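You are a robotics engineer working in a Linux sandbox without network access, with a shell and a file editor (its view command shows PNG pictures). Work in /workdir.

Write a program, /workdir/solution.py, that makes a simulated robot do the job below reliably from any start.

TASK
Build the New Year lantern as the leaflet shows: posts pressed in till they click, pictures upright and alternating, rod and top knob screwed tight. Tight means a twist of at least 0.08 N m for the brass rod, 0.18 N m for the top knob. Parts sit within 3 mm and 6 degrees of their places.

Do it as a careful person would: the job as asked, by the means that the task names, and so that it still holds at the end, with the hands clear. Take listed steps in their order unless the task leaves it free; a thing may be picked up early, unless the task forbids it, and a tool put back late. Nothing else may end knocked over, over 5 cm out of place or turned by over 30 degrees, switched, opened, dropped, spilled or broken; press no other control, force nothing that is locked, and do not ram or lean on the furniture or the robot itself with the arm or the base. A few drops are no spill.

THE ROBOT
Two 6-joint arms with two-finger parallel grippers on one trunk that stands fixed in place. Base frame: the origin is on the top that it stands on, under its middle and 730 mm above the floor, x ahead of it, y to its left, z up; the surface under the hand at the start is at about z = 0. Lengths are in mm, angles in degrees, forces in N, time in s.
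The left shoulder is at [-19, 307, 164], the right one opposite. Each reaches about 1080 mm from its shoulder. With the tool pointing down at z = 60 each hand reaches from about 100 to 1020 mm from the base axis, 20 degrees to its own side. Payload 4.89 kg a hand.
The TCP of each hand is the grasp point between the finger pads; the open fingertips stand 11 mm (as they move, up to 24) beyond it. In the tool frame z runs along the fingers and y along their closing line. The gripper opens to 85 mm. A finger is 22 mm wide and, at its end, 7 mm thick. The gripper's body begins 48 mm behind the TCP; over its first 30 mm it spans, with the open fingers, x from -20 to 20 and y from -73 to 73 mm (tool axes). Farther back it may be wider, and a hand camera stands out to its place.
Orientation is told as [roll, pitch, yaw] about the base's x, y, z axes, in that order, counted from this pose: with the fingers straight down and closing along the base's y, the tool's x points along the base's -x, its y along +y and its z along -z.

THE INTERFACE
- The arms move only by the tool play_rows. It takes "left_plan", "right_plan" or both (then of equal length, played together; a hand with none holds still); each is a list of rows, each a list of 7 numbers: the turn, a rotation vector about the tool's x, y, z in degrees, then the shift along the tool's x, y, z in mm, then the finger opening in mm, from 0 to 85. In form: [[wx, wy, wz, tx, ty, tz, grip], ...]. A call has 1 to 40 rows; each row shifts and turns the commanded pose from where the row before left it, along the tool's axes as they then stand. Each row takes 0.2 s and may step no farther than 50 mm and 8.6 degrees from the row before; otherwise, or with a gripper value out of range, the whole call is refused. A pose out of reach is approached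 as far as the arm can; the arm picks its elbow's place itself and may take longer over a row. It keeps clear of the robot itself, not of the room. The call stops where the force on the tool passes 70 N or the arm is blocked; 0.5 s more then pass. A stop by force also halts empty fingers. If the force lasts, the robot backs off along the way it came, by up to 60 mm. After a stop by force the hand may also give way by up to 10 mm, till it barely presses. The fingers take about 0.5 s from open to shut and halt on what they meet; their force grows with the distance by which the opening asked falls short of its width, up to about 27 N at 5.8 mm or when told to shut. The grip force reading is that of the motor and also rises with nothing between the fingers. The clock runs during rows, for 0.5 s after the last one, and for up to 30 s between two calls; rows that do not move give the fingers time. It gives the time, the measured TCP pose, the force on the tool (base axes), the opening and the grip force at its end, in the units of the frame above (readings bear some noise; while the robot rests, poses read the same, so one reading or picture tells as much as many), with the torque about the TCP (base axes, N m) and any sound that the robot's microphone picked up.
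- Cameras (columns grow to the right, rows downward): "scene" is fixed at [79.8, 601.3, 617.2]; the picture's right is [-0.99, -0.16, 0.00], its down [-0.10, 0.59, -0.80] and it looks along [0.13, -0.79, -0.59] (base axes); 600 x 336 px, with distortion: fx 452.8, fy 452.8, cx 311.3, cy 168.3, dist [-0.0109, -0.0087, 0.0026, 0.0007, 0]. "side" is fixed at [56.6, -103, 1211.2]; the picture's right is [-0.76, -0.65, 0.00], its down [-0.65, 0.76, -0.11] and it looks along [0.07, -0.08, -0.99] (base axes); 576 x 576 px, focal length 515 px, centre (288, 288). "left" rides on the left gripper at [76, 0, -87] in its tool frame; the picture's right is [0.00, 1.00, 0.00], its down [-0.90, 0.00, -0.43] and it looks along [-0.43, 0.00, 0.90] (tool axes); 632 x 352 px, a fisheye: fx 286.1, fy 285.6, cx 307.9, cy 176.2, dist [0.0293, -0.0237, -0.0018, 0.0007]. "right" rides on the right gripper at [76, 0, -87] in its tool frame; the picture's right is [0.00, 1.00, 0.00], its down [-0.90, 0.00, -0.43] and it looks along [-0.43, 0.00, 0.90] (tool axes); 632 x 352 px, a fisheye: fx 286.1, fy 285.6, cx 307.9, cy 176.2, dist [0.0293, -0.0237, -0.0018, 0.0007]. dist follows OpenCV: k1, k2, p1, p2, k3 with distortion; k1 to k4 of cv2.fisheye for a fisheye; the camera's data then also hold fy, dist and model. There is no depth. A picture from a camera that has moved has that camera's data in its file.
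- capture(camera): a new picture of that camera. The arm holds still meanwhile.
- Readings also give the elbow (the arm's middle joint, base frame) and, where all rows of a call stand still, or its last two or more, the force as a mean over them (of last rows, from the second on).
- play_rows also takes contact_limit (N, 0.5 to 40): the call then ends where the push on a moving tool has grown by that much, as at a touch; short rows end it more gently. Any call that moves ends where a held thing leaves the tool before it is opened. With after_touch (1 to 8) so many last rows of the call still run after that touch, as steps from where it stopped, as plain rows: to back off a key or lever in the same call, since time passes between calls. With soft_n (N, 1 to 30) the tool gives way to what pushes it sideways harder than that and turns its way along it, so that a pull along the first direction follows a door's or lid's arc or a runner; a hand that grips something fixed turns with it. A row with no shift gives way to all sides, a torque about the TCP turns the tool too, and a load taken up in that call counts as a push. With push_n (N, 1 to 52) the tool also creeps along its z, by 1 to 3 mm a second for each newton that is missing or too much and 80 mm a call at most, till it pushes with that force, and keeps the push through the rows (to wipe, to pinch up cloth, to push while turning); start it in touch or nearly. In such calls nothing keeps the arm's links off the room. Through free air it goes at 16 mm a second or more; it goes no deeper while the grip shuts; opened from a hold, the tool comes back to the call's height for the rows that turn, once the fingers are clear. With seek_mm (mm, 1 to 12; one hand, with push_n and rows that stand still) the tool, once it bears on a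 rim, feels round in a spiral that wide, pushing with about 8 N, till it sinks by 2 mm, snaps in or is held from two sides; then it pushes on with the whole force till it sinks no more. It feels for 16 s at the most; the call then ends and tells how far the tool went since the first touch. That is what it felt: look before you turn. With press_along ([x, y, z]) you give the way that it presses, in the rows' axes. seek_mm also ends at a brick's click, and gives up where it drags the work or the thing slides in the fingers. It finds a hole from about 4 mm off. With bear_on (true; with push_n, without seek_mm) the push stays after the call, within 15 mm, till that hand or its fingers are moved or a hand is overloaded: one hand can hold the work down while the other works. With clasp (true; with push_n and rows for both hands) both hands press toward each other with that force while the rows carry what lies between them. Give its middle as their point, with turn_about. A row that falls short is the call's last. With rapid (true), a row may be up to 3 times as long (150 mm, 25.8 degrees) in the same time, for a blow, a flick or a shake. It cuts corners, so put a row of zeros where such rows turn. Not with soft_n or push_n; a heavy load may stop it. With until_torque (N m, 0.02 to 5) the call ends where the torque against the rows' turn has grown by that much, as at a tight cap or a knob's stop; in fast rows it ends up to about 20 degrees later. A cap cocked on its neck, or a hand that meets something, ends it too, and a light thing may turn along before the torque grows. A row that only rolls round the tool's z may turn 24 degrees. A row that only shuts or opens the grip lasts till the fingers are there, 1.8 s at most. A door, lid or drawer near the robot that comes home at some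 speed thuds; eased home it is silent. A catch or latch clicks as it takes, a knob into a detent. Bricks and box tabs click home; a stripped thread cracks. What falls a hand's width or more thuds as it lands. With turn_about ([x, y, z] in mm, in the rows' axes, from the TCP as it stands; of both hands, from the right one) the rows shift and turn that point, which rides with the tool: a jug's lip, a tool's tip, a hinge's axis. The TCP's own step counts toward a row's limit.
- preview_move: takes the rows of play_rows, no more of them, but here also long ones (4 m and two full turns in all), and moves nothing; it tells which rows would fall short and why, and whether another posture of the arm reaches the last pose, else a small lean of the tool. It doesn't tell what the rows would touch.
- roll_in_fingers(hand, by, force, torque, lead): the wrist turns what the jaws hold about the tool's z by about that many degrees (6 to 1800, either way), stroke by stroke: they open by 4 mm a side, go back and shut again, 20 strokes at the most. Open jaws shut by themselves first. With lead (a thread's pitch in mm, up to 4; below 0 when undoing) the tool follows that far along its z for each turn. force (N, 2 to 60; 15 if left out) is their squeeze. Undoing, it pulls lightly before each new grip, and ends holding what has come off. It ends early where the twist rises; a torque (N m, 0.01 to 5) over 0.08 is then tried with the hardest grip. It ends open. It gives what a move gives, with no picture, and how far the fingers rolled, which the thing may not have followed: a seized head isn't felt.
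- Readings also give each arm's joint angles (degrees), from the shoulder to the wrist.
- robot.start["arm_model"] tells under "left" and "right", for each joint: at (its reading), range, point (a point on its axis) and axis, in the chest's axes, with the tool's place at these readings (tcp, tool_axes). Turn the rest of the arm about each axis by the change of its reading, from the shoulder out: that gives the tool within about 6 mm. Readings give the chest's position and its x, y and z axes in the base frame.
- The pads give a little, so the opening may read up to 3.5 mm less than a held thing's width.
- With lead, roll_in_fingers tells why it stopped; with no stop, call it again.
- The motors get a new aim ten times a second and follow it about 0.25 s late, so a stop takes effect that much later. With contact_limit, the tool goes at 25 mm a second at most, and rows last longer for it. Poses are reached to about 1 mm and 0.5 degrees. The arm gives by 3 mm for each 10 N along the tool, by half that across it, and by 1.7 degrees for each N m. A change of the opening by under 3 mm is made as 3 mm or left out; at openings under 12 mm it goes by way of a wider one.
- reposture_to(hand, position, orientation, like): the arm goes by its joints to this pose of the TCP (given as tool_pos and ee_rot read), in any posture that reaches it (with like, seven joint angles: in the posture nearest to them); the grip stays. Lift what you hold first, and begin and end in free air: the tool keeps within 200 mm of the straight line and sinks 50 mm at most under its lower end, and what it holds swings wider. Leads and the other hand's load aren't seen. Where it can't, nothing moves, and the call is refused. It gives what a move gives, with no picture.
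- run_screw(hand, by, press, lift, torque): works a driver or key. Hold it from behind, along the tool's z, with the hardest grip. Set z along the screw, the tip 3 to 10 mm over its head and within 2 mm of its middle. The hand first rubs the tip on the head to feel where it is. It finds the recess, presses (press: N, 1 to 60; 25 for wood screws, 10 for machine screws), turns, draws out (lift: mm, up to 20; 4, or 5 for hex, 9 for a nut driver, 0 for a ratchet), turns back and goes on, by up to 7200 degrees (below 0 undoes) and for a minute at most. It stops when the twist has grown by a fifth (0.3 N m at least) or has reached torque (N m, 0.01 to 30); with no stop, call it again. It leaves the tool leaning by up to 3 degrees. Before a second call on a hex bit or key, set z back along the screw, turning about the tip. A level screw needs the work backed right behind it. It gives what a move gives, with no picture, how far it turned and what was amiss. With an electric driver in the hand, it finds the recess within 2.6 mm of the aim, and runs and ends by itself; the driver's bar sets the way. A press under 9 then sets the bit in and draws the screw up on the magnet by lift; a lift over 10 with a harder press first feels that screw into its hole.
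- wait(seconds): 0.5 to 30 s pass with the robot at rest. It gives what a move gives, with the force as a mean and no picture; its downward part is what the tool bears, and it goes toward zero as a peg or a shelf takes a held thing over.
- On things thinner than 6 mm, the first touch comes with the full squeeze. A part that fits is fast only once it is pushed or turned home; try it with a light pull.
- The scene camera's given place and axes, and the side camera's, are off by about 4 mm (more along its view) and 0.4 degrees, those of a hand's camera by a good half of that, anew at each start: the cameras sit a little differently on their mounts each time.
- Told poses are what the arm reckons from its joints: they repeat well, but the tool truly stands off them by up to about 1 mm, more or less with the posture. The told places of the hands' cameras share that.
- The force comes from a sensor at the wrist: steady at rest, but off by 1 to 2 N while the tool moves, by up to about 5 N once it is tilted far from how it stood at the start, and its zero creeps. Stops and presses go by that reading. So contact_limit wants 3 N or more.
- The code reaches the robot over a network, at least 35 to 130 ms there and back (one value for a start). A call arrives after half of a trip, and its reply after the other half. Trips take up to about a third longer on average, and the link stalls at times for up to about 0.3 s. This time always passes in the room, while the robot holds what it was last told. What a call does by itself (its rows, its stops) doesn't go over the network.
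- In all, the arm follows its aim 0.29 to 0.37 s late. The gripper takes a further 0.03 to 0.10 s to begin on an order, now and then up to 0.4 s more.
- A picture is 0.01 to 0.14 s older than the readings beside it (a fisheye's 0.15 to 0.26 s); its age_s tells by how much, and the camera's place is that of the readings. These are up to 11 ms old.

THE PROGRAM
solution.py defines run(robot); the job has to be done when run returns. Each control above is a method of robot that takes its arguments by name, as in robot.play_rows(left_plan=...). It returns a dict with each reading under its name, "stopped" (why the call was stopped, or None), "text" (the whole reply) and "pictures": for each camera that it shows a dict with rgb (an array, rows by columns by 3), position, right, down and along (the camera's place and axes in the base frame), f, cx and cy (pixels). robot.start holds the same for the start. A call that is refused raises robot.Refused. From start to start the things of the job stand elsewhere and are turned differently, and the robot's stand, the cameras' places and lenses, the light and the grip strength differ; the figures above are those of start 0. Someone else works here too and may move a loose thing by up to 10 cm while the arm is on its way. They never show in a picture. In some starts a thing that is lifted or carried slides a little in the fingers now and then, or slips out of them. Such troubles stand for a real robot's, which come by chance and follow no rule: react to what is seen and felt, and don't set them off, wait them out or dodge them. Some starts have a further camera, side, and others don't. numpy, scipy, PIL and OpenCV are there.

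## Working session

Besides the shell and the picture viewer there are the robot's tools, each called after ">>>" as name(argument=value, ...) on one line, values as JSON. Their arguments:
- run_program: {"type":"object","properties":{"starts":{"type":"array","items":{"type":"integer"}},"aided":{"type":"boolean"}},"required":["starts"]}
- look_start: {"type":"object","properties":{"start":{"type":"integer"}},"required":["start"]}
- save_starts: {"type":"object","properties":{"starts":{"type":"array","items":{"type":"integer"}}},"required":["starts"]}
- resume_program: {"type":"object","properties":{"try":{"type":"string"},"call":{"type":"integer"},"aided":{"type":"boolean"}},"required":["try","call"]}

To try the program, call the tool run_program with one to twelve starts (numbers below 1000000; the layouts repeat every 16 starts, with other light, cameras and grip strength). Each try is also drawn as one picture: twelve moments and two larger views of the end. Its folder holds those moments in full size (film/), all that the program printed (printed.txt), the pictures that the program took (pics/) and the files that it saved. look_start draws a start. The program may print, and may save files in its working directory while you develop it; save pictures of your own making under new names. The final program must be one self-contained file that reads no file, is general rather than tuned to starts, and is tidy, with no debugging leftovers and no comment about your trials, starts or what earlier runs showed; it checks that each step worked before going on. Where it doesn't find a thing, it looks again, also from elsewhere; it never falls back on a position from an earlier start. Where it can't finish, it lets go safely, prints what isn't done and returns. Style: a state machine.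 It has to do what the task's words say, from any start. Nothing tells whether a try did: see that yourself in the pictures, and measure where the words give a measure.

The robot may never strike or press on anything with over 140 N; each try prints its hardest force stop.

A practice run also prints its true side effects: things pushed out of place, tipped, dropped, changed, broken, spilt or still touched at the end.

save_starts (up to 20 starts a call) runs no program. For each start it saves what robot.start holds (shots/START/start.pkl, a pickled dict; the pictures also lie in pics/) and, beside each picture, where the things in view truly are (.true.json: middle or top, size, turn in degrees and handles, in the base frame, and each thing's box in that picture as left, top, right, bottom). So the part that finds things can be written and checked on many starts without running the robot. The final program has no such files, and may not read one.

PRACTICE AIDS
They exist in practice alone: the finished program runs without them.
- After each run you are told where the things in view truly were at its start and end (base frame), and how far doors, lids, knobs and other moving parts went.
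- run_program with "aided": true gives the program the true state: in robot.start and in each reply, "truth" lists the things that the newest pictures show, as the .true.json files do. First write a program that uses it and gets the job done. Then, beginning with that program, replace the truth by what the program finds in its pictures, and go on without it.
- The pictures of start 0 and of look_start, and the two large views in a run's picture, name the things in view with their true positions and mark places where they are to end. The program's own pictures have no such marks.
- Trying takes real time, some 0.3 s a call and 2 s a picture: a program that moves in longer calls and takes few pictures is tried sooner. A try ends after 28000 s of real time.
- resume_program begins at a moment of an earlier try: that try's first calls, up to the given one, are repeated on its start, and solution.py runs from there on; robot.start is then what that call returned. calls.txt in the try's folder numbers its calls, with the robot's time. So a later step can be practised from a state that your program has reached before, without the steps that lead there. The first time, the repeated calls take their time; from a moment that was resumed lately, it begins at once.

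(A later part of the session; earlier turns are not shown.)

>>> run_program(starts=[100,101,102,103,104,105,106,107,108,109,110,111])

```text
start 100: the program ran to its end; ended at 1380 s after 415 calls; force stops 0; side effects: none; picture: runs/039_start100/film.png
truly, at the start (base frame, mm): lantern base middle [254.0, -370.0, 19.0], turned 79.0 degrees; light ring middle [229.0, -815.0, 10.0], turned -167.0 degrees; shade tube middle [67.0, -286.0, 35.0], turned 54.0 degrees; lantern crown middle [374.0, -108.0, 5.0], turned 176.0 degrees; blossom pane middle [218.0, -34.0, 69.0], turned 1.0 degrees; blossom pane middle [219.0, -70.0, 69.0], turned 1.0 degrees; blossom pane middle [219.0, -106.0, 69.0], turned 1.0 degrees; bamboo pane middle [220.0, -142.0, 69.0], turned 1.0 degrees; bamboo pane middle [221.0, -178.0, 69.0], turned 1.0 degrees; bamboo pane middle [221.0, -214.0, 69.0], turned 1.0 degrees; lantern roof middle [420.0, -605.0, 28.0], turned -90.0 degrees; jade ring middle [353.0, -762.0, 5.0], turned 73.0 degrees; brass rod middle [256.0, -644.0, 92.0], turned -178.0 degrees; lantern post middle [230.0, -523.0, 69.0], turned -178.0 degrees; lantern post middle [231.0, -563.0, 69.0], turned -178.0 degrees; lantern post middle [232.0, -603.0, 69.0], turned -178.0 degrees
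truly, at the end (base frame, mm): lantern base middle [409.0, -301.0, 19.0], turned -109.0 degrees; light ring middle [409.0, -301.0, 36.0], turned 100.0 degrees; shade tube middle [409.0, -302.0, 71.0], turned -99.0 degrees; lantern crown middle [410.0, -301.0, 121.0], turned 11.0 degrees; blossom pane middle [397.0, -242.0, 77.0], turned 11.0 degrees; blossom pane middle [364.0, -341.0, 77.0], turned -49.0 degrees; blossom pane middle [467.0, -321.0, 77.0], turned 72.0 degrees; bamboo pane middle [421.0, -361.0, 77.0], turned 11.0 degrees; bamboo pane middle [455.0, -262.0, 77.0], turned -49.0 degrees; bamboo pane middle [351.0, -282.0, 77.0], turned 71.0 degrees; lantern roof middle [409.0, -301.0, 154.0], turned -169.0 degrees; jade ring middle [409.0, -301.0, 187.0], turned 62.0 degrees; brass rod middle [409.0, -301.0, 114.0], turned -176.0 degrees; lantern post middle [387.0, -368.0, 74.0], turned 56.0 degrees; lantern post middle [478.0, -288.0, 74.0], turned 85.0 degrees; lantern post middle [363.0, -249.0, 74.0], turned 117.0 degrees
The lantern is built.

start 101: the program ran to its end; ended at 1438 s after 423 calls; force stops 0; side effects: none; picture: runs/039_start101/film.png
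truly, at the start (base frame, mm): lantern base middle [294.0, -530.0, 19.0], turned -10.0 degrees; light ring middle [229.0, -952.0, 10.0], turned -7.0 degrees; shade tube middle [69.0, -171.0, 35.0], turned -102.0 degrees; lantern crown middle [507.0, -210.0, 5.0], turned -42.0 degrees; blossom pane middle [231.0, -151.0, 69.0], turned -5.0 degrees; blossom pane middle [227.0, -187.0, 69.0], turned -5.0 degrees; blossom pane middle [224.0, -223.0, 69.0], turned -5.0 degrees; bamboo pane middle [221.0, -259.0, 69.0], turned -5.0 degrees; bamboo pane middle [217.0, -295.0, 69.0], turned -5.0 degrees; bamboo pane middle [214.0, -331.0, 69.0], turned -5.0 degrees; lantern roof middle [391.0, -758.0, 28.0], turned -96.0 degrees; jade ring middle [478.0, -942.0, 5.0], turned 12.0 degrees; brass rod middle [150.0, -810.0, 92.0], turned -179.0 degrees; lantern post middle [127.0, -688.0, 69.0], turned -179.0 degrees; lantern post middle [128.0, -728.0, 69.0], turned -179.0 degrees; lantern post middle [128.0, -768.0, 69.0], turned -179.0 degrees
truly, at the end (base frame, mm): lantern base middle [408.0, -539.0, 19.0], turned -130.0 degrees; light ring middle [408.0, -538.0, 36.0], turned 118.0 degrees; shade tube middle [409.0, -538.0, 71.0], turned -172.0 degrees; lantern crown middle [409.0, -539.0, 121.0], turned 110.0 degrees; blossom pane middle [454.0, -578.0, 77.0], turned -131.0 degrees; blossom pane middle [351.0, -559.0, 77.0], turned -71.0 degrees; blossom pane middle [420.0, -479.0, 77.0], turned -10.0 degrees; bamboo pane middle [398.0, -598.0, 77.0], turned -11.0 degrees; bamboo pane middle [466.0, -518.0, 77.0], turned -70.0 degrees; bamboo pane middle [363.0, -499.0, 77.0], turned -130.0 degrees; lantern roof middle [409.0, -538.0, 154.0], turned 170.0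 degrees; jade ring middle [408.0, -539.0, 187.0], turned -25.0 degrees; brass rod middle [408.0, -539.0, 114.0], turned 149.0 degrees; lantern post middle [454.0, -485.0, 74.0], turned 170.0 degrees; lantern post middle [340.0, -526.0, 74.0], turned 35.0 degrees; lantern post middle [432.0, -605.0, 74.0], turned 50.0 degrees
Trouble: the top knob has not been seen.
The lantern is built.

start 102: the program ran to its end; ended at 1565 s after 487 calls; force stops 0; side effects: none; picture: runs/039_start102/film.png
truly, at the start (base frame, mm): lantern base middle [308.0, -433.0, 19.0], turned 6.0 degrees; light ring middle [159.0, -917.0, 10.0], turned -95.0 degrees; shade tube middle [21.0, -292.0, 35.0], turned -141.0 degrees; lantern crown middle [421.0, -212.0, 5.0], turned 93.0 degrees; blossom pane middle [225.0, -130.0, 69.0], turned 0.0 degrees; blossom pane middle [225.0, -166.0, 69.0], turned 0.0 degrees; blossom pane middle [225.0, -202.0, 69.0], turned 0.0 degrees; bamboo pane middle [225.0, -238.0, 69.0], turned 0.0 degrees; bamboo pane middle [225.0, -274.0, 69.0], turned 0.0 degrees; bamboo pane middle [225.0, -310.0, 69.0], turned 0.0 degrees; lantern roof middle [428.0, -677.0, 28.0], turned -90.0 degrees; jade ring middle [495.0, -816.0, 5.0], turned -88.0 degrees; brass rod middle [266.0, -750.0, 92.0], turned -163.0 degrees; lantern post middle [210.0, -640.0, 69.0], turned -163.0 degrees; lantern post middle [221.0, -678.0, 69.0], turned -163.0 degrees; lantern post middle [233.0, -717.0, 69.0], turned -163.0 degrees
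truly, at the end (base frame, mm): lantern base middle [431.0, -432.0, 19.0], turned -110.0 degrees; light ring middle [431.0, -432.0, 36.0], turned 66.0 degrees; shade tube middle [431.0, -432.0, 71.0], turned 180.0 degrees; lantern crown middle [431.0, -433.0, 121.0], turned -50.0 degrees; blossom pane middle [442.0, -492.0, 77.0], turned 10.0 degrees; blossom pane middle [373.0, -412.0, 77.0], turned -110.0 degrees; blossom pane middle [477.0, -393.0, 77.0], turned 131.0 degrees; bamboo pane middle [384.0, -471.0, 77.0], turned -50.0 degrees; bamboo pane middle [420.0, -373.0, 77.0], turned 10.0 degrees; bamboo pane middle [487.0, -453.0, 77.0], turned -110.0 degrees; lantern roof middle [430.0, -433.0, 154.0], turned -170.0 degrees; jade ring middle [430.0, -433.0, 187.0], turned -92.0 degrees; brass rod middle [431.0, -432.0, 114.0], turned 167.0 degrees; lantern post middle [499.0, -420.0, 74.0], turned 159.0 degrees; lantern post middle [407.0, -498.0, 74.0], turned 41.0 degrees; lantern post middle [362.0, -445.0, 74.0], turned 56.0 degrees
Trouble: the shade tube cannot be reached as it seemed.
Trouble: the jade ring is not between the fingers.
The lantern is built.

start 103: the program ran to its end; ended at 1665 s after 518 calls; force stops 0; side effects: none; picture: runs/039_start103/film.png
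truly, at the start (base frame, mm): lantern base middle [162.0, -169.0, 19.0], turned 20.0 degrees; light ring middle [112.0, -548.0, 10.0], turned -140.0 degrees; shade tube middle [131.0, 196.0, 35.0], turned 132.0 degrees; lantern crown middle [420.0, -114.0, 5.0], turned 174.0 degrees; blossom pane middle [306.0, 193.0, 69.0], turned -10.0 degrees; blossom pane middle [299.0, 158.0, 69.0], turned -10.0 degrees; blossom pane middle [293.0, 122.0, 69.0], turned -10.0 degrees; bamboo pane middle [286.0, 87.0, 69.0], turned -10.0 degrees; bamboo pane middle [280.0, 51.0, 69.0], turned -10.0 degrees; bamboo pane middle [273.0, 16.0, 69.0], turned -10.0 degrees; lantern roof middle [434.0, -348.0, 28.0], turned -84.0 degrees; brass rod middle [240.0, -452.0, 92.0], turned -179.0 degrees; lantern post middle [215.0, -330.0, 69.0], turned -179.0 degrees; lantern post middle [216.0, -370.0, 69.0], turned -179.0 degrees; lantern post middle [217.0, -410.0, 69.0], turned -179.0 degrees; lantern post middle [259.0, -329.0, 69.0], turned -179.0 degrees
truly, at the end (base frame, mm): lantern base middle [551.0, -529.0, 19.0], turned 140.0 degrees; light ring middle [550.0, -529.0, 36.0], turned -106.0 degrees; shade tube middle [550.0, -529.0, 71.0], turned 33.0 degrees; lantern crown middle [551.0, -529.0, 121.0], turned -100.0 degrees; blossom pane middle [512.0, -575.0, 77.0], turned -39.0 degrees; blossom pane middle [530.0, -472.0, 77.0], turned 20.0 degrees; blossom pane middle [611.0, -539.0, 77.0], turned -100.0 degrees; bamboo pane middle [589.0, -482.0, 77.0], turned -40.0 degrees; bamboo pane middle [571.0, -586.0, 77.0], turned 20.0 degrees; bamboo pane middle [491.0, -519.0, 77.0], turned -100.0 degrees; lantern roof middle [551.0, -529.0, 154.0], turned -160.0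 degrees; jade ring middle [552.0, -529.0, 187.0], turned 26.0 degrees; brass rod middle [551.0, -529.0, 114.0], turned 169.0 degrees; lantern post middle [539.0, -598.0, 74.0], turned 49.0 degrees; lantern post middle [604.0, -574.0, 74.0], turned 94.0 degrees; lantern post middle [563.0, -460.0, 74.0], turned 97.0 degrees
Trouble: the base is not where it was.
Trouble: the arm did not get through.
Trouble: the jade ring is not where it was.
The lantern is built.

start 104: the program ran to its end; ended at 1448 s after 432 calls; force stops 0; side effects: none; picture: runs/039_start104/film.png
truly, at the start (base frame, mm): lantern base middle [372.0, -363.0, 19.0], turned -1.0 degrees; light ring middle [45.0, -744.0, 10.0], turned -96.0 degrees; shade tube middle [335.0, -204.0, 35.0], turned 126.0 degrees; lantern crown middle [391.0, -24.0, 5.0], turned -69.0 degrees; blossom pane middle [58.0, -113.0, 69.0], turned 35.0 degrees; blossom pane middle [79.0, -142.0, 69.0], turned 35.0 degrees; blossom pane middle [100.0, -171.0, 69.0], turned 35.0 degrees; bamboo pane middle [121.0, -201.0, 69.0], turned 35.0 degrees; bamboo pane middle [143.0, -227.0, 69.0], turned 35.0 degrees; bamboo pane middle [163.0, -259.0, 69.0], turned 35.0 degrees; lantern roof middle [380.0, -657.0, 28.0], turned -83.0 degrees; jade ring middle [393.0, -830.0, 5.0], turned 62.0 degrees; brass rod middle [192.0, -656.0, 92.0], turned 169.0 degrees; lantern post middle [193.0, -532.0, 69.0], turned 169.0 degrees; lantern post middle [186.0, -572.0, 69.0], turned 169.0 degrees; lantern post middle [178.0, -611.0, 69.0], turned 169.0 degrees
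truly, at the end (base frame, mm): lantern base middle [407.0, -322.0, 19.0], turned -4.0 degrees; light ring middle [406.0, -322.0, 36.0], turned -158.0 degrees; shade tube middle [407.0, -322.0, 71.0], turned -13.0 degrees; lantern crown middle [407.0, -322.0, 121.0], turned 57.0 degrees; blossom pane middle [404.0, -383.0, 77.0], turned 177.0 degrees; blossom pane middle [462.0, -295.0, 77.0], turned -64.0 degrees; blossom pane middle [357.0, -289.0, 77.0], turned 56.0 degrees; bamboo pane middle [458.0, -355.0, 77.0], turned 57.0 degrees; bamboo pane middle [352.0, -349.0, 77.0], turned -64.0 degrees; bamboo pane middle [410.0, -262.0, 77.0], turned -4.0 degrees; lantern roof middle [407.0, -322.0, 154.0], turned -124.0 degrees; jade ring middle [407.0, -322.0, 187.0], turned -17.0 degrees; brass rod middle [407.0, -322.0, 114.0], turned 176.0 degrees; lantern post middle [477.0, -327.0, 74.0], turned 10.0 degrees; lantern post middle [337.0, -318.0, 74.0], turned 117.0 degrees; lantern post middle [376.0, -260.0, 74.0], turned 103.0 degrees
The lantern is built.

start 105: the program ran to its end; ended at 1413 s after 418 calls; force stops 0; side effects: none; picture: runs/039_start105/film.png
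truly, at the start (base frame, mm): lantern base middle [254.0, -374.0, 19.0], turned -164.0 degrees; light ring middle [315.0, -803.0, 10.0], turned 137.0 degrees; shade tube middle [61.0, -204.0, 35.0], turned 80.0 degrees; lantern crown middle [466.0, -4.0, 5.0], turned -95.0 degrees; blossom pane middle [205.0, -4.0, 69.0], turned 5.0 degrees; blossom pane middle [208.0, -40.0, 69.0], turned 5.0 degrees; blossom pane middle [211.0, -76.0, 69.0], turned 5.0 degrees; bamboo pane middle [214.0, -112.0, 69.0], turned 5.0 degrees; bamboo pane middle [217.0, -148.0, 69.0], turned 5.0 degrees; bamboo pane middle [220.0, -184.0, 69.0], turned 5.0 degrees; lantern roof middle [407.0, -606.0, 28.0], turned -87.0 degrees; jade ring middle [221.0, -773.0, 5.0], turned 74.0 degrees; brass rod middle [233.0, -692.0, 92.0], turned 178.0 degrees; lantern post middle [215.0, -569.0, 69.0], turned 178.0 degrees; lantern post middle [213.0, -609.0, 69.0], turned 178.0 degrees; lantern post middle [212.0, -649.0, 69.0], turned 178.0 degrees
truly, at the end (base frame, mm): lantern base middle [419.0, -359.0, 19.0], turned 10.0 degrees; light ring middle [419.0, -359.0, 36.0], turned -122.0 degrees; shade tube middle [419.0, -359.0, 71.0], turned -164.0 degrees; lantern crown middle [419.0, -358.0, 121.0], turned 70.0 degrees; blossom pane middle [408.0, -299.0, 77.0], turned 10.0 degrees; blossom pane middle [373.0, -398.0, 77.0], turned -50.0 degrees; blossom pane middle [476.0, -379.0, 77.0], turned 70.0 degrees; bamboo pane middle [429.0, -418.0, 77.0], turned 10.0 degrees; bamboo pane middle [465.0, -320.0, 77.0], turned -50.0 degrees; bamboo pane middle [361.0, -338.0, 77.0], turned 70.0 degrees; lantern roof middle [419.0, -358.0, 154.0], turned -170.0 degrees; jade ring middle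 [419.0, -358.0, 187.0], turned 69.0 degrees; brass rod middle [419.0, -359.0, 114.0], turned 172.0 degrees; lantern post middle [395.0, -425.0, 74.0], turned 130.0 degrees; lantern post middle [442.0, -293.0, 74.0], turned 115.0 degrees; lantern post middle [350.0, -371.0, 74.0], turned 85.0 degrees
The lantern is built.

start 106: the program ran to its end; ended at 1582 s after 491 calls; force stops 0; side effects: none; picture: runs/039_start106/film.png
truly, at the start (base frame, mm): lantern base middle [320.0, -655.0, 19.0], turned -158.0 degrees; light ring middle [32.0, -1041.0, 10.0], turned 113.0 degrees; shade tube middle [312.0, -208.0, 35.0], turned 109.0 degrees; lantern crown middle [410.0, -394.0, 5.0], turned 6.0 degrees; blossom pane middle [204.0, -293.0, 69.0], turned 2.0 degrees; blossom pane middle [205.0, -329.0, 69.0], turned 2.0 degrees; blossom pane middle [206.0, -365.0, 69.0], turned 2.0 degrees; bamboo pane middle [207.0, -401.0, 69.0], turned 2.0 degrees; bamboo pane middle [208.0, -437.0, 69.0], turned 2.0 degrees; bamboo pane middle [209.0, -473.0, 69.0], turned 2.0 degrees; lantern roof middle [402.0, -895.0, 28.0], turned -86.0 degrees; jade ring middle [180.0, -989.0, 5.0], turned 65.0 degrees; brass rod middle [123.0, -843.0, 92.0], turned -172.0 degrees; lantern post middle [84.0, -725.0, 69.0], turned -172.0 degrees; lantern post middle [90.0, -765.0, 69.0], turned -172.0 degrees; lantern post middle [95.0, -805.0, 69.0], turned -172.0 degrees
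truly, at the end (base frame, mm): lantern base middle [323.0, -695.0, 19.0], turned 82.0 degrees; light ring middle [323.0, -695.0, 36.0], turned -76.0 degrees; shade tube middle [322.0, -696.0, 71.0], turned 40.0 degrees; lantern crown middle [323.0, -696.0, 121.0], turned -159.0 degrees; blossom pane middle [345.0, -752.0, 77.0], turned 21.0 degrees; blossom pane middle [263.0, -687.0, 77.0], turned 81.0 degrees; blossom pane middle [361.0, -648.0, 77.0], turned 142.0 degrees; bamboo pane middle [300.0, -640.0, 77.0], turned 22.0 degrees; bamboo pane middle [384.0, -705.0, 77.0], turned -98.0 degrees; bamboo pane middle [285.0, -743.0, 77.0], turned 142.0 degrees; lantern roof middle [323.0, -695.0, 154.0], turned 142.0 degrees; jade ring middle [323.0, -696.0, 187.0], turned -2.0 degrees; brass rod middle [323.0, -695.0, 114.0], turned 118.0 degrees; lantern post middle [388.0, -670.0, 74.0], turned 123.0 degrees; lantern post middle [378.0, -739.0, 74.0], turned 67.0 degrees; lantern post middle [268.0, -652.0, 74.0], turned 22.0 degrees
Trouble: the bamboo pane slipped out of the fingers.
The lantern is built.

start 107: the program ran to its end; ended at 1353 s after 427 calls; force stops 0; side effects: none; picture: runs/039_start107/film.png
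truly, at the start (base frame, mm): lantern base middle [303.0, -537.0, 19.0], turned -178.0 degrees; light ring middle [223.0, -975.0, 10.0], turned 176.0 degrees; shade tube middle [327.0, -167.0, 35.0], turned -85.0 degrees; lantern crown middle [353.0, -329.0, 5.0], turned 86.0 degrees; blossom pane middle [203.0, -190.0, 69.0], turned -6.0 degrees; blossom pane middle [199.0, -225.0, 69.0], turned -6.0 degrees; blossom pane middle [196.0, -261.0, 69.0], turned -6.0 degrees; bamboo pane middle [192.0, -297.0, 69.0], turned -6.0 degrees; bamboo pane middle [189.0, -333.0, 69.0], turned -6.0 degrees; bamboo pane middle [185.0, -369.0, 69.0], turned -6.0 degrees; lantern roof middle [407.0, -773.0, 28.0], turned 80.0 degrees; jade ring middle [297.0, -1018.0, 5.0], turned 34.0 degrees; brass rod middle [185.0, -804.0, 92.0], turned 170.0 degrees; lantern post middle [186.0, -680.0, 69.0], turned 170.0 degrees; lantern post middle [178.0, -720.0, 69.0], turned 170.0 degrees; lantern post middle [171.0, -759.0, 69.0], turned 170.0 degrees
truly, at the end (base frame, mm): lantern base middle [406.0, -541.0, 19.0], turned 117.0 degrees; light ring middle [406.0, -541.0, 36.0], turned -98.0 degrees; shade tube middle [406.0, -542.0, 71.0], turned 166.0 degrees; lantern crown middle [406.0, -541.0, 121.0], turned -63.0 degrees; blossom pane middle [409.0, -481.0, 77.0], turned -3.0 degrees; blossom pane middle [352.0, -569.0, 77.0], turned -63.0 degrees; blossom pane middle [457.0, -574.0, 77.0], turned -123.0 degrees; bamboo pane middle [460.0, -513.0, 77.0], turned -63.0 degrees; bamboo pane middle [403.0, -602.0, 77.0], turned -3.0 degrees; bamboo pane middle [355.0, -508.0, 77.0], turned -123.0 degrees; lantern roof middle [406.0, -541.0, 154.0], turned -3.0 degrees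; jade ring middle [406.0, -541.0, 187.0], turned 47.0 degrees; brass rod middle [406.0, -541.0, 114.0], turned 143.0 degrees; lantern post middle [367.0, -600.0, 74.0], turned 118.0 degrees; lantern post middle [437.0, -604.0, 74.0], turned 71.0 degrees; lantern post middle [374.0, -479.0, 74.0], turned 72.0 degrees
Trouble: the jade ring is not between the fingers.
The lantern is built.

start 108: the program ran to its end; ended at 1492 s after 449 calls; force stops 0; side effects: none; picture: runs/039_start108/film.png
truly, at the start (base frame, mm): lantern base middle [278.0, -410.0, 19.0], turned 16.0 degrees; light ring middle [335.0, -829.0, 10.0], turned 162.0 degrees; shade tube middle [143.0, -162.0, 35.0], turned -77.0 degrees; lantern crown middle [414.0, -49.0, 5.0], turned 149.0 degrees; blossom pane middle [245.0, -93.0, 69.0], turned -4.0 degrees; blossom pane middle [242.0, -129.0, 69.0], turned -4.0 degrees; blossom pane middle [240.0, -165.0, 69.0], turned -4.0 degrees; bamboo pane middle [238.0, -201.0, 69.0], turned -4.0 degrees; bamboo pane middle [235.0, -237.0, 69.0], turned -4.0 degrees; bamboo pane middle [233.0, -273.0, 69.0], turned -4.0 degrees; lantern roof middle [420.0, -655.0, 28.0], turned -90.0 degrees; jade ring middle [107.0, -673.0, 5.0], turned -85.0 degrees; brass rod middle [222.0, -685.0, 92.0], turned 163.0 degrees; lantern post middle [236.0, -562.0, 69.0], turned 163.0 degrees; lantern post middle [225.0, -600.0, 69.0], turned 163.0 degrees; lantern post middle [213.0, -639.0, 69.0], turned 163.0 degrees
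truly, at the end (base frame, mm): lantern base middle [397.0, -276.0, 19.0], turned -105.0 degrees; light ring middle [396.0, -277.0, 36.0], turned -93.0 degrees; shade tube middle [396.0, -277.0, 71.0], turned -152.0 degrees; lantern crown middle [397.0, -276.0, 121.0], turned 15.0 degrees; blossom pane middle [412.0, -335.0, 77.0], turned 15.0 degrees; blossom pane middle [440.0, -234.0, 77.0], turned -45.0 degrees; blossom pane middle [338.0, -260.0, 77.0], turned -105.0 degrees; bamboo pane middle [382.0, -218.0, 77.0], turned 15.0 degrees; bamboo pane middle [354.0, -319.0, 77.0], turned -45.0 degrees; bamboo pane middle [456.0, -292.0, 77.0], turned 76.0 degrees; lantern roof middle [397.0, -276.0, 154.0], turned -165.0 degrees; jade ring middle [397.0, -277.0, 187.0], turned -99.0 degrees; brass rod middle [397.0, -276.0, 114.0], turned -170.0 degrees; lantern post middle [379.0, -344.0, 74.0], turned -166.0 degrees; lantern post middle [465.0, -258.0, 74.0], turned 89.0 degrees; lantern post middle [348.0, -227.0, 74.0], turned 121.0 degrees
The lantern is built.

start 109: the program ran to its end; ended at 1099 s after 333 calls; force stops 0; side effects: none; picture: runs/039_start109/film.png
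truly, at the start (base frame, mm): lantern base middle [320.0, -465.0, 19.0], turned -12.0 degrees; light ring middle [100.0, -815.0, 10.0], turned 152.0 degrees; shade tube middle [67.0, -210.0, 35.0], turned -100.0 degrees; lantern crown middle [499.0, -240.0, 5.0], turned -8.0 degrees; blossom pane middle [225.0, -130.0, 69.0], turned 0.0 degrees; blossom pane middle [225.0, -166.0, 69.0], turned 0.0 degrees; blossom pane middle [225.0, -202.0, 69.0], turned 0.0 degrees; bamboo pane middle [225.0, -238.0, 69.0], turned 0.0 degrees; bamboo pane middle [225.0, -274.0, 69.0], turned 0.0 degrees; bamboo pane middle [225.0, -310.0, 69.0], turned 0.0 degrees; lantern roof middle [443.0, -690.0, 28.0], turned -92.0 degrees; jade ring middle [89.0, -684.0, 5.0], turned -33.0 degrees; brass rod middle [244.0, -779.0, 92.0], turned 176.0 degrees; lantern post middle [231.0, -656.0, 69.0], turned 176.0 degrees; lantern post middle [228.0, -695.0, 69.0], turned 176.0 degrees; lantern post middle [225.0, -735.0, 69.0], turned 176.0 degrees
truly, at the end (base frame, mm): lantern base middle [429.0, -467.0, 19.0], turned -128.0 degrees; light ring middle [429.0, -467.0, 36.0], turned 174.0 degrees; shade tube middle [429.0, -466.0, 71.0], turned -62.0 degrees; lantern crown middle [429.0, -467.0, 121.0], turned 53.0 degrees; blossom pane middle [381.0, -430.0, 77.0], turned 53.0 degrees; blossom pane middle [421.0, -527.0, 77.0], turned -7.0 degrees; blossom pane middle [383.0, -348.0, 2.0], turned -54.0 degrees; bamboo pane middle [225.0, -223.0, 69.0], turned 0.0 degrees; bamboo pane middle [225.0, -259.0, 69.0], turned 0.0 degrees; bamboo pane middle [225.0, -294.0, 69.0], turned 0.0 degrees; lantern roof middle [443.0, -690.0, 28.0], turned -92.0 degrees; jade ring middle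 [89.0, -684.0, 5.0], turned -33.0 degrees; brass rod middle [429.0, -467.0, 114.0], turned 137.0 degrees; lantern post middle [386.0, -522.0, 74.0], turned 112.0 degrees; lantern post middle [455.0, -532.0, 74.0], turned 67.0 degrees; lantern post middle [472.0, -411.0, 74.0], turned 99.0 degrees
Trouble: the base slipped out of the fingers.
Trouble: the blossom pane slipped out of the fingers.
Trouble: can't multiply sequence by non-int of type 'numpy.bool'.
Trouble: can't multiply sequence by non-int of type 'numpy.bool'.
Trouble: can't multiply sequence by non-int of type 'numpy.bool'.
Trouble: can't multiply sequence by non-int of type 'numpy.bool'.
Trouble: can't multiply sequence by non-int of type 'numpy.bool'.
Trouble: can't multiply sequence by non-int of type 'numpy.bool'.
Trouble: can't multiply sequence by non-int of type 'numpy.bool'.
Trouble: can't multiply sequence by non-int of type 'numpy.bool'.
Trouble: can't multiply sequence by non-int of type 'numpy.bool'.
Trouble: can't multiply sequence by non-int of type 'numpy.bool'.
Trouble: can't multiply sequence by non-int of type 'numpy.bool'.
Trouble: can't multiply sequence by non-int of type 'numpy.bool'.
Not done: the blossom pane is not in place; the bamboo pane is not in place; the roof is not in place; the jade ring is not in place; the top knob is not in place.

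start 110: the program ran to its end; ended at 1550 s after 476 calls; force stops 0; side effects: none; picture: runs/039_start110/film.png
truly, at the start (base frame, mm): lantern base middle [293.0, -459.0, 19.0], turned -81.0 degrees; light ring middle [361.0, -908.0, 10.0], turned -54.0 degrees; shade tube middle [141.0, -269.0, 35.0], turned 98.0 degrees; lantern crown middle [383.0, -73.0, 5.0], turned 99.0 degrees; blossom pane middle [227.0, -138.0, 69.0], turned 2.0 degrees; blossom pane middle [228.0, -174.0, 69.0], turned 2.0 degrees; blossom pane middle [230.0, -210.0, 69.0], turned 2.0 degrees; bamboo pane middle [231.0, -246.0, 69.0], turned 2.0 degrees; bamboo pane middle [232.0, -282.0, 69.0], turned 2.0 degrees; bamboo pane middle [233.0, -318.0, 69.0], turned 2.0 degrees; lantern roof middle [420.0, -705.0, 28.0], turned -90.0 degrees; jade ring middle [248.0, -811.0, 5.0], turned -152.0 degrees; brass rod middle [258.0, -741.0, 92.0], turned -174.0 degrees; lantern post middle [222.0, -622.0, 69.0], turned -174.0 degrees; lantern post middle [226.0, -662.0, 69.0], turned -174.0 degrees; lantern post middle [231.0, -701.0, 69.0], turned -174.0 degrees
truly, at the end (base frame, mm): lantern base middle [419.0, -479.0, 19.0], turned 152.0 degrees; light ring middle [418.0, -479.0, 36.0], turned 24.0 degrees; shade tube middle [417.0, -479.0, 71.0], turned -94.0 degrees; lantern crown middle [418.0, -479.0, 121.0], turned -27.0 degrees; blossom pane middle [446.0, -425.0, 77.0], turned -28.0 degrees; blossom pane middle [358.0, -482.0, 77.0], turned -87.0 degrees; blossom pane middle [451.0, -530.0, 77.0], turned -147.0 degrees; bamboo pane middle [390.0, -532.0, 77.0], turned -28.0 degrees; bamboo pane middle [386.0, -428.0, 77.0], turned 32.0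 degrees; bamboo pane middle [479.0, -476.0, 77.0], turned -88.0 degrees; lantern roof middle [419.0, -479.0, 154.0], turned 92.0 degrees; jade ring middle [419.0, -479.0, 187.0], turned 135.0 degrees; brass rod middle [419.0, -479.0, 114.0], turned 148.0 degrees; lantern post middle [481.0, -511.0, 74.0], turned 121.0 degrees; lantern post middle [359.0, -516.0, 74.0], turned 78.0 degrees; lantern post middle [478.0, -441.0, 74.0], turned 76.0 degrees
Trouble: the bamboo pane slipped out of the fingers.
Trouble: the bamboo pane slipped out of the fingers.
Trouble: the roof slipped out of the fingers.
The lantern is built.

start 111: the simulator could not run this start; take another
```

```bash
cd /workdir && python - <<'E'
import ast
src=open('solution.py').read(); t=ast.parse(src); L=src.split('\n')
for n in ast.walk(t):
    if isinstance(n,ast.BinOp) and isinstance(n.op,ast.Mult):
        def listy(x): return isinstance(x,(ast.List,ast.ListComp)) or (isinstance(x,ast.BinOp) and isinstance(x.op,(ast.Add,ast.Mult)) and (listy(x.left) or listy(x.right))) or (isinstance(x,ast.Name) and x.id in('NUDGES',)) or (isinstance(x,ast.Call) and getattr(x.func,'id','').endswith('_grips'))
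        if listy(n.left) or listy(n.right): print(n.lineno, ast.unparse(n)[:170])
E
ls runs/039_start109; tail -5 runs/039_start109/calls.txt | cut -c1-200; ls runs/039_start111; cat runs/039_start111/printed.txt
```

```text
1586 upright_grips(kind) * (pose.tilt < 75)
1586 fallen_grips(kind) * (pose.tilt > 15)
2012 6 * [Step(POST, POST_SEATS, BASE_TOP, (BASE_TOP,), 160, 2, proud=6)]
2014 3 * [pane_step(BLOSSOM, (0, 2, 4))]
2015 3 * [pane_step(BAMBOO, (1, 3, 5))]
2072 ['a post has not clicked'] * bool(self.unpressed)
2171 [(Pose(), kind.radius, (pose.yaw,))] * (kind not in PANES)
2172 [(kind.lying, kind.height / 2, range(0, 360, 30))] * bool(kind.lying and pose.tilt > 15)
2372 ([part] * (beside or not walled_in) + [self.base] * walled_in) * sure
504 [self.aim] * 2
1352 [rest] * bool(rest)
1352 [free] * (not kind.resting(free))
2194 [(step, holder)] * bool(suited and stands)
2342 [shelved] * bool(shelved)
2372 [part] * (beside or not walled_in)
2372 [self.base] * walled_in
2433 NUDGES * sure
1369 [ON_EDGE] * (kind in PANES)
1948 2 * [tool + (caught + 3) * UP]
1962 [arm.aim] * 8
1183 [0.4] * 20
calls.txt
film
film.png
pics
printed.txt
solution.py
329 1092.7 s play_rows
330 1094.9 s play_rows
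331 1095.0 s capture
332 1098.4 s play_rows
333 1098.6 s capture
pics
printed.txt
solution.py
Trouble: the post does not go in.
Trouble: the post does not go in.
Trouble: the post does not go in.
Trouble: the post does not go in.
Trouble: the stand is not where it was.
Trouble: there is no way to take the post.
Trouble: there is no way to take the post.
Trouble: there is no way to take the post.
Trouble: there is no way to take the post.
Trouble: there is no way to take the post.
Trouble: there is no way to take the post.
Trouble: there is no way to take the post.
Trouble: there is no way to take the post.
```

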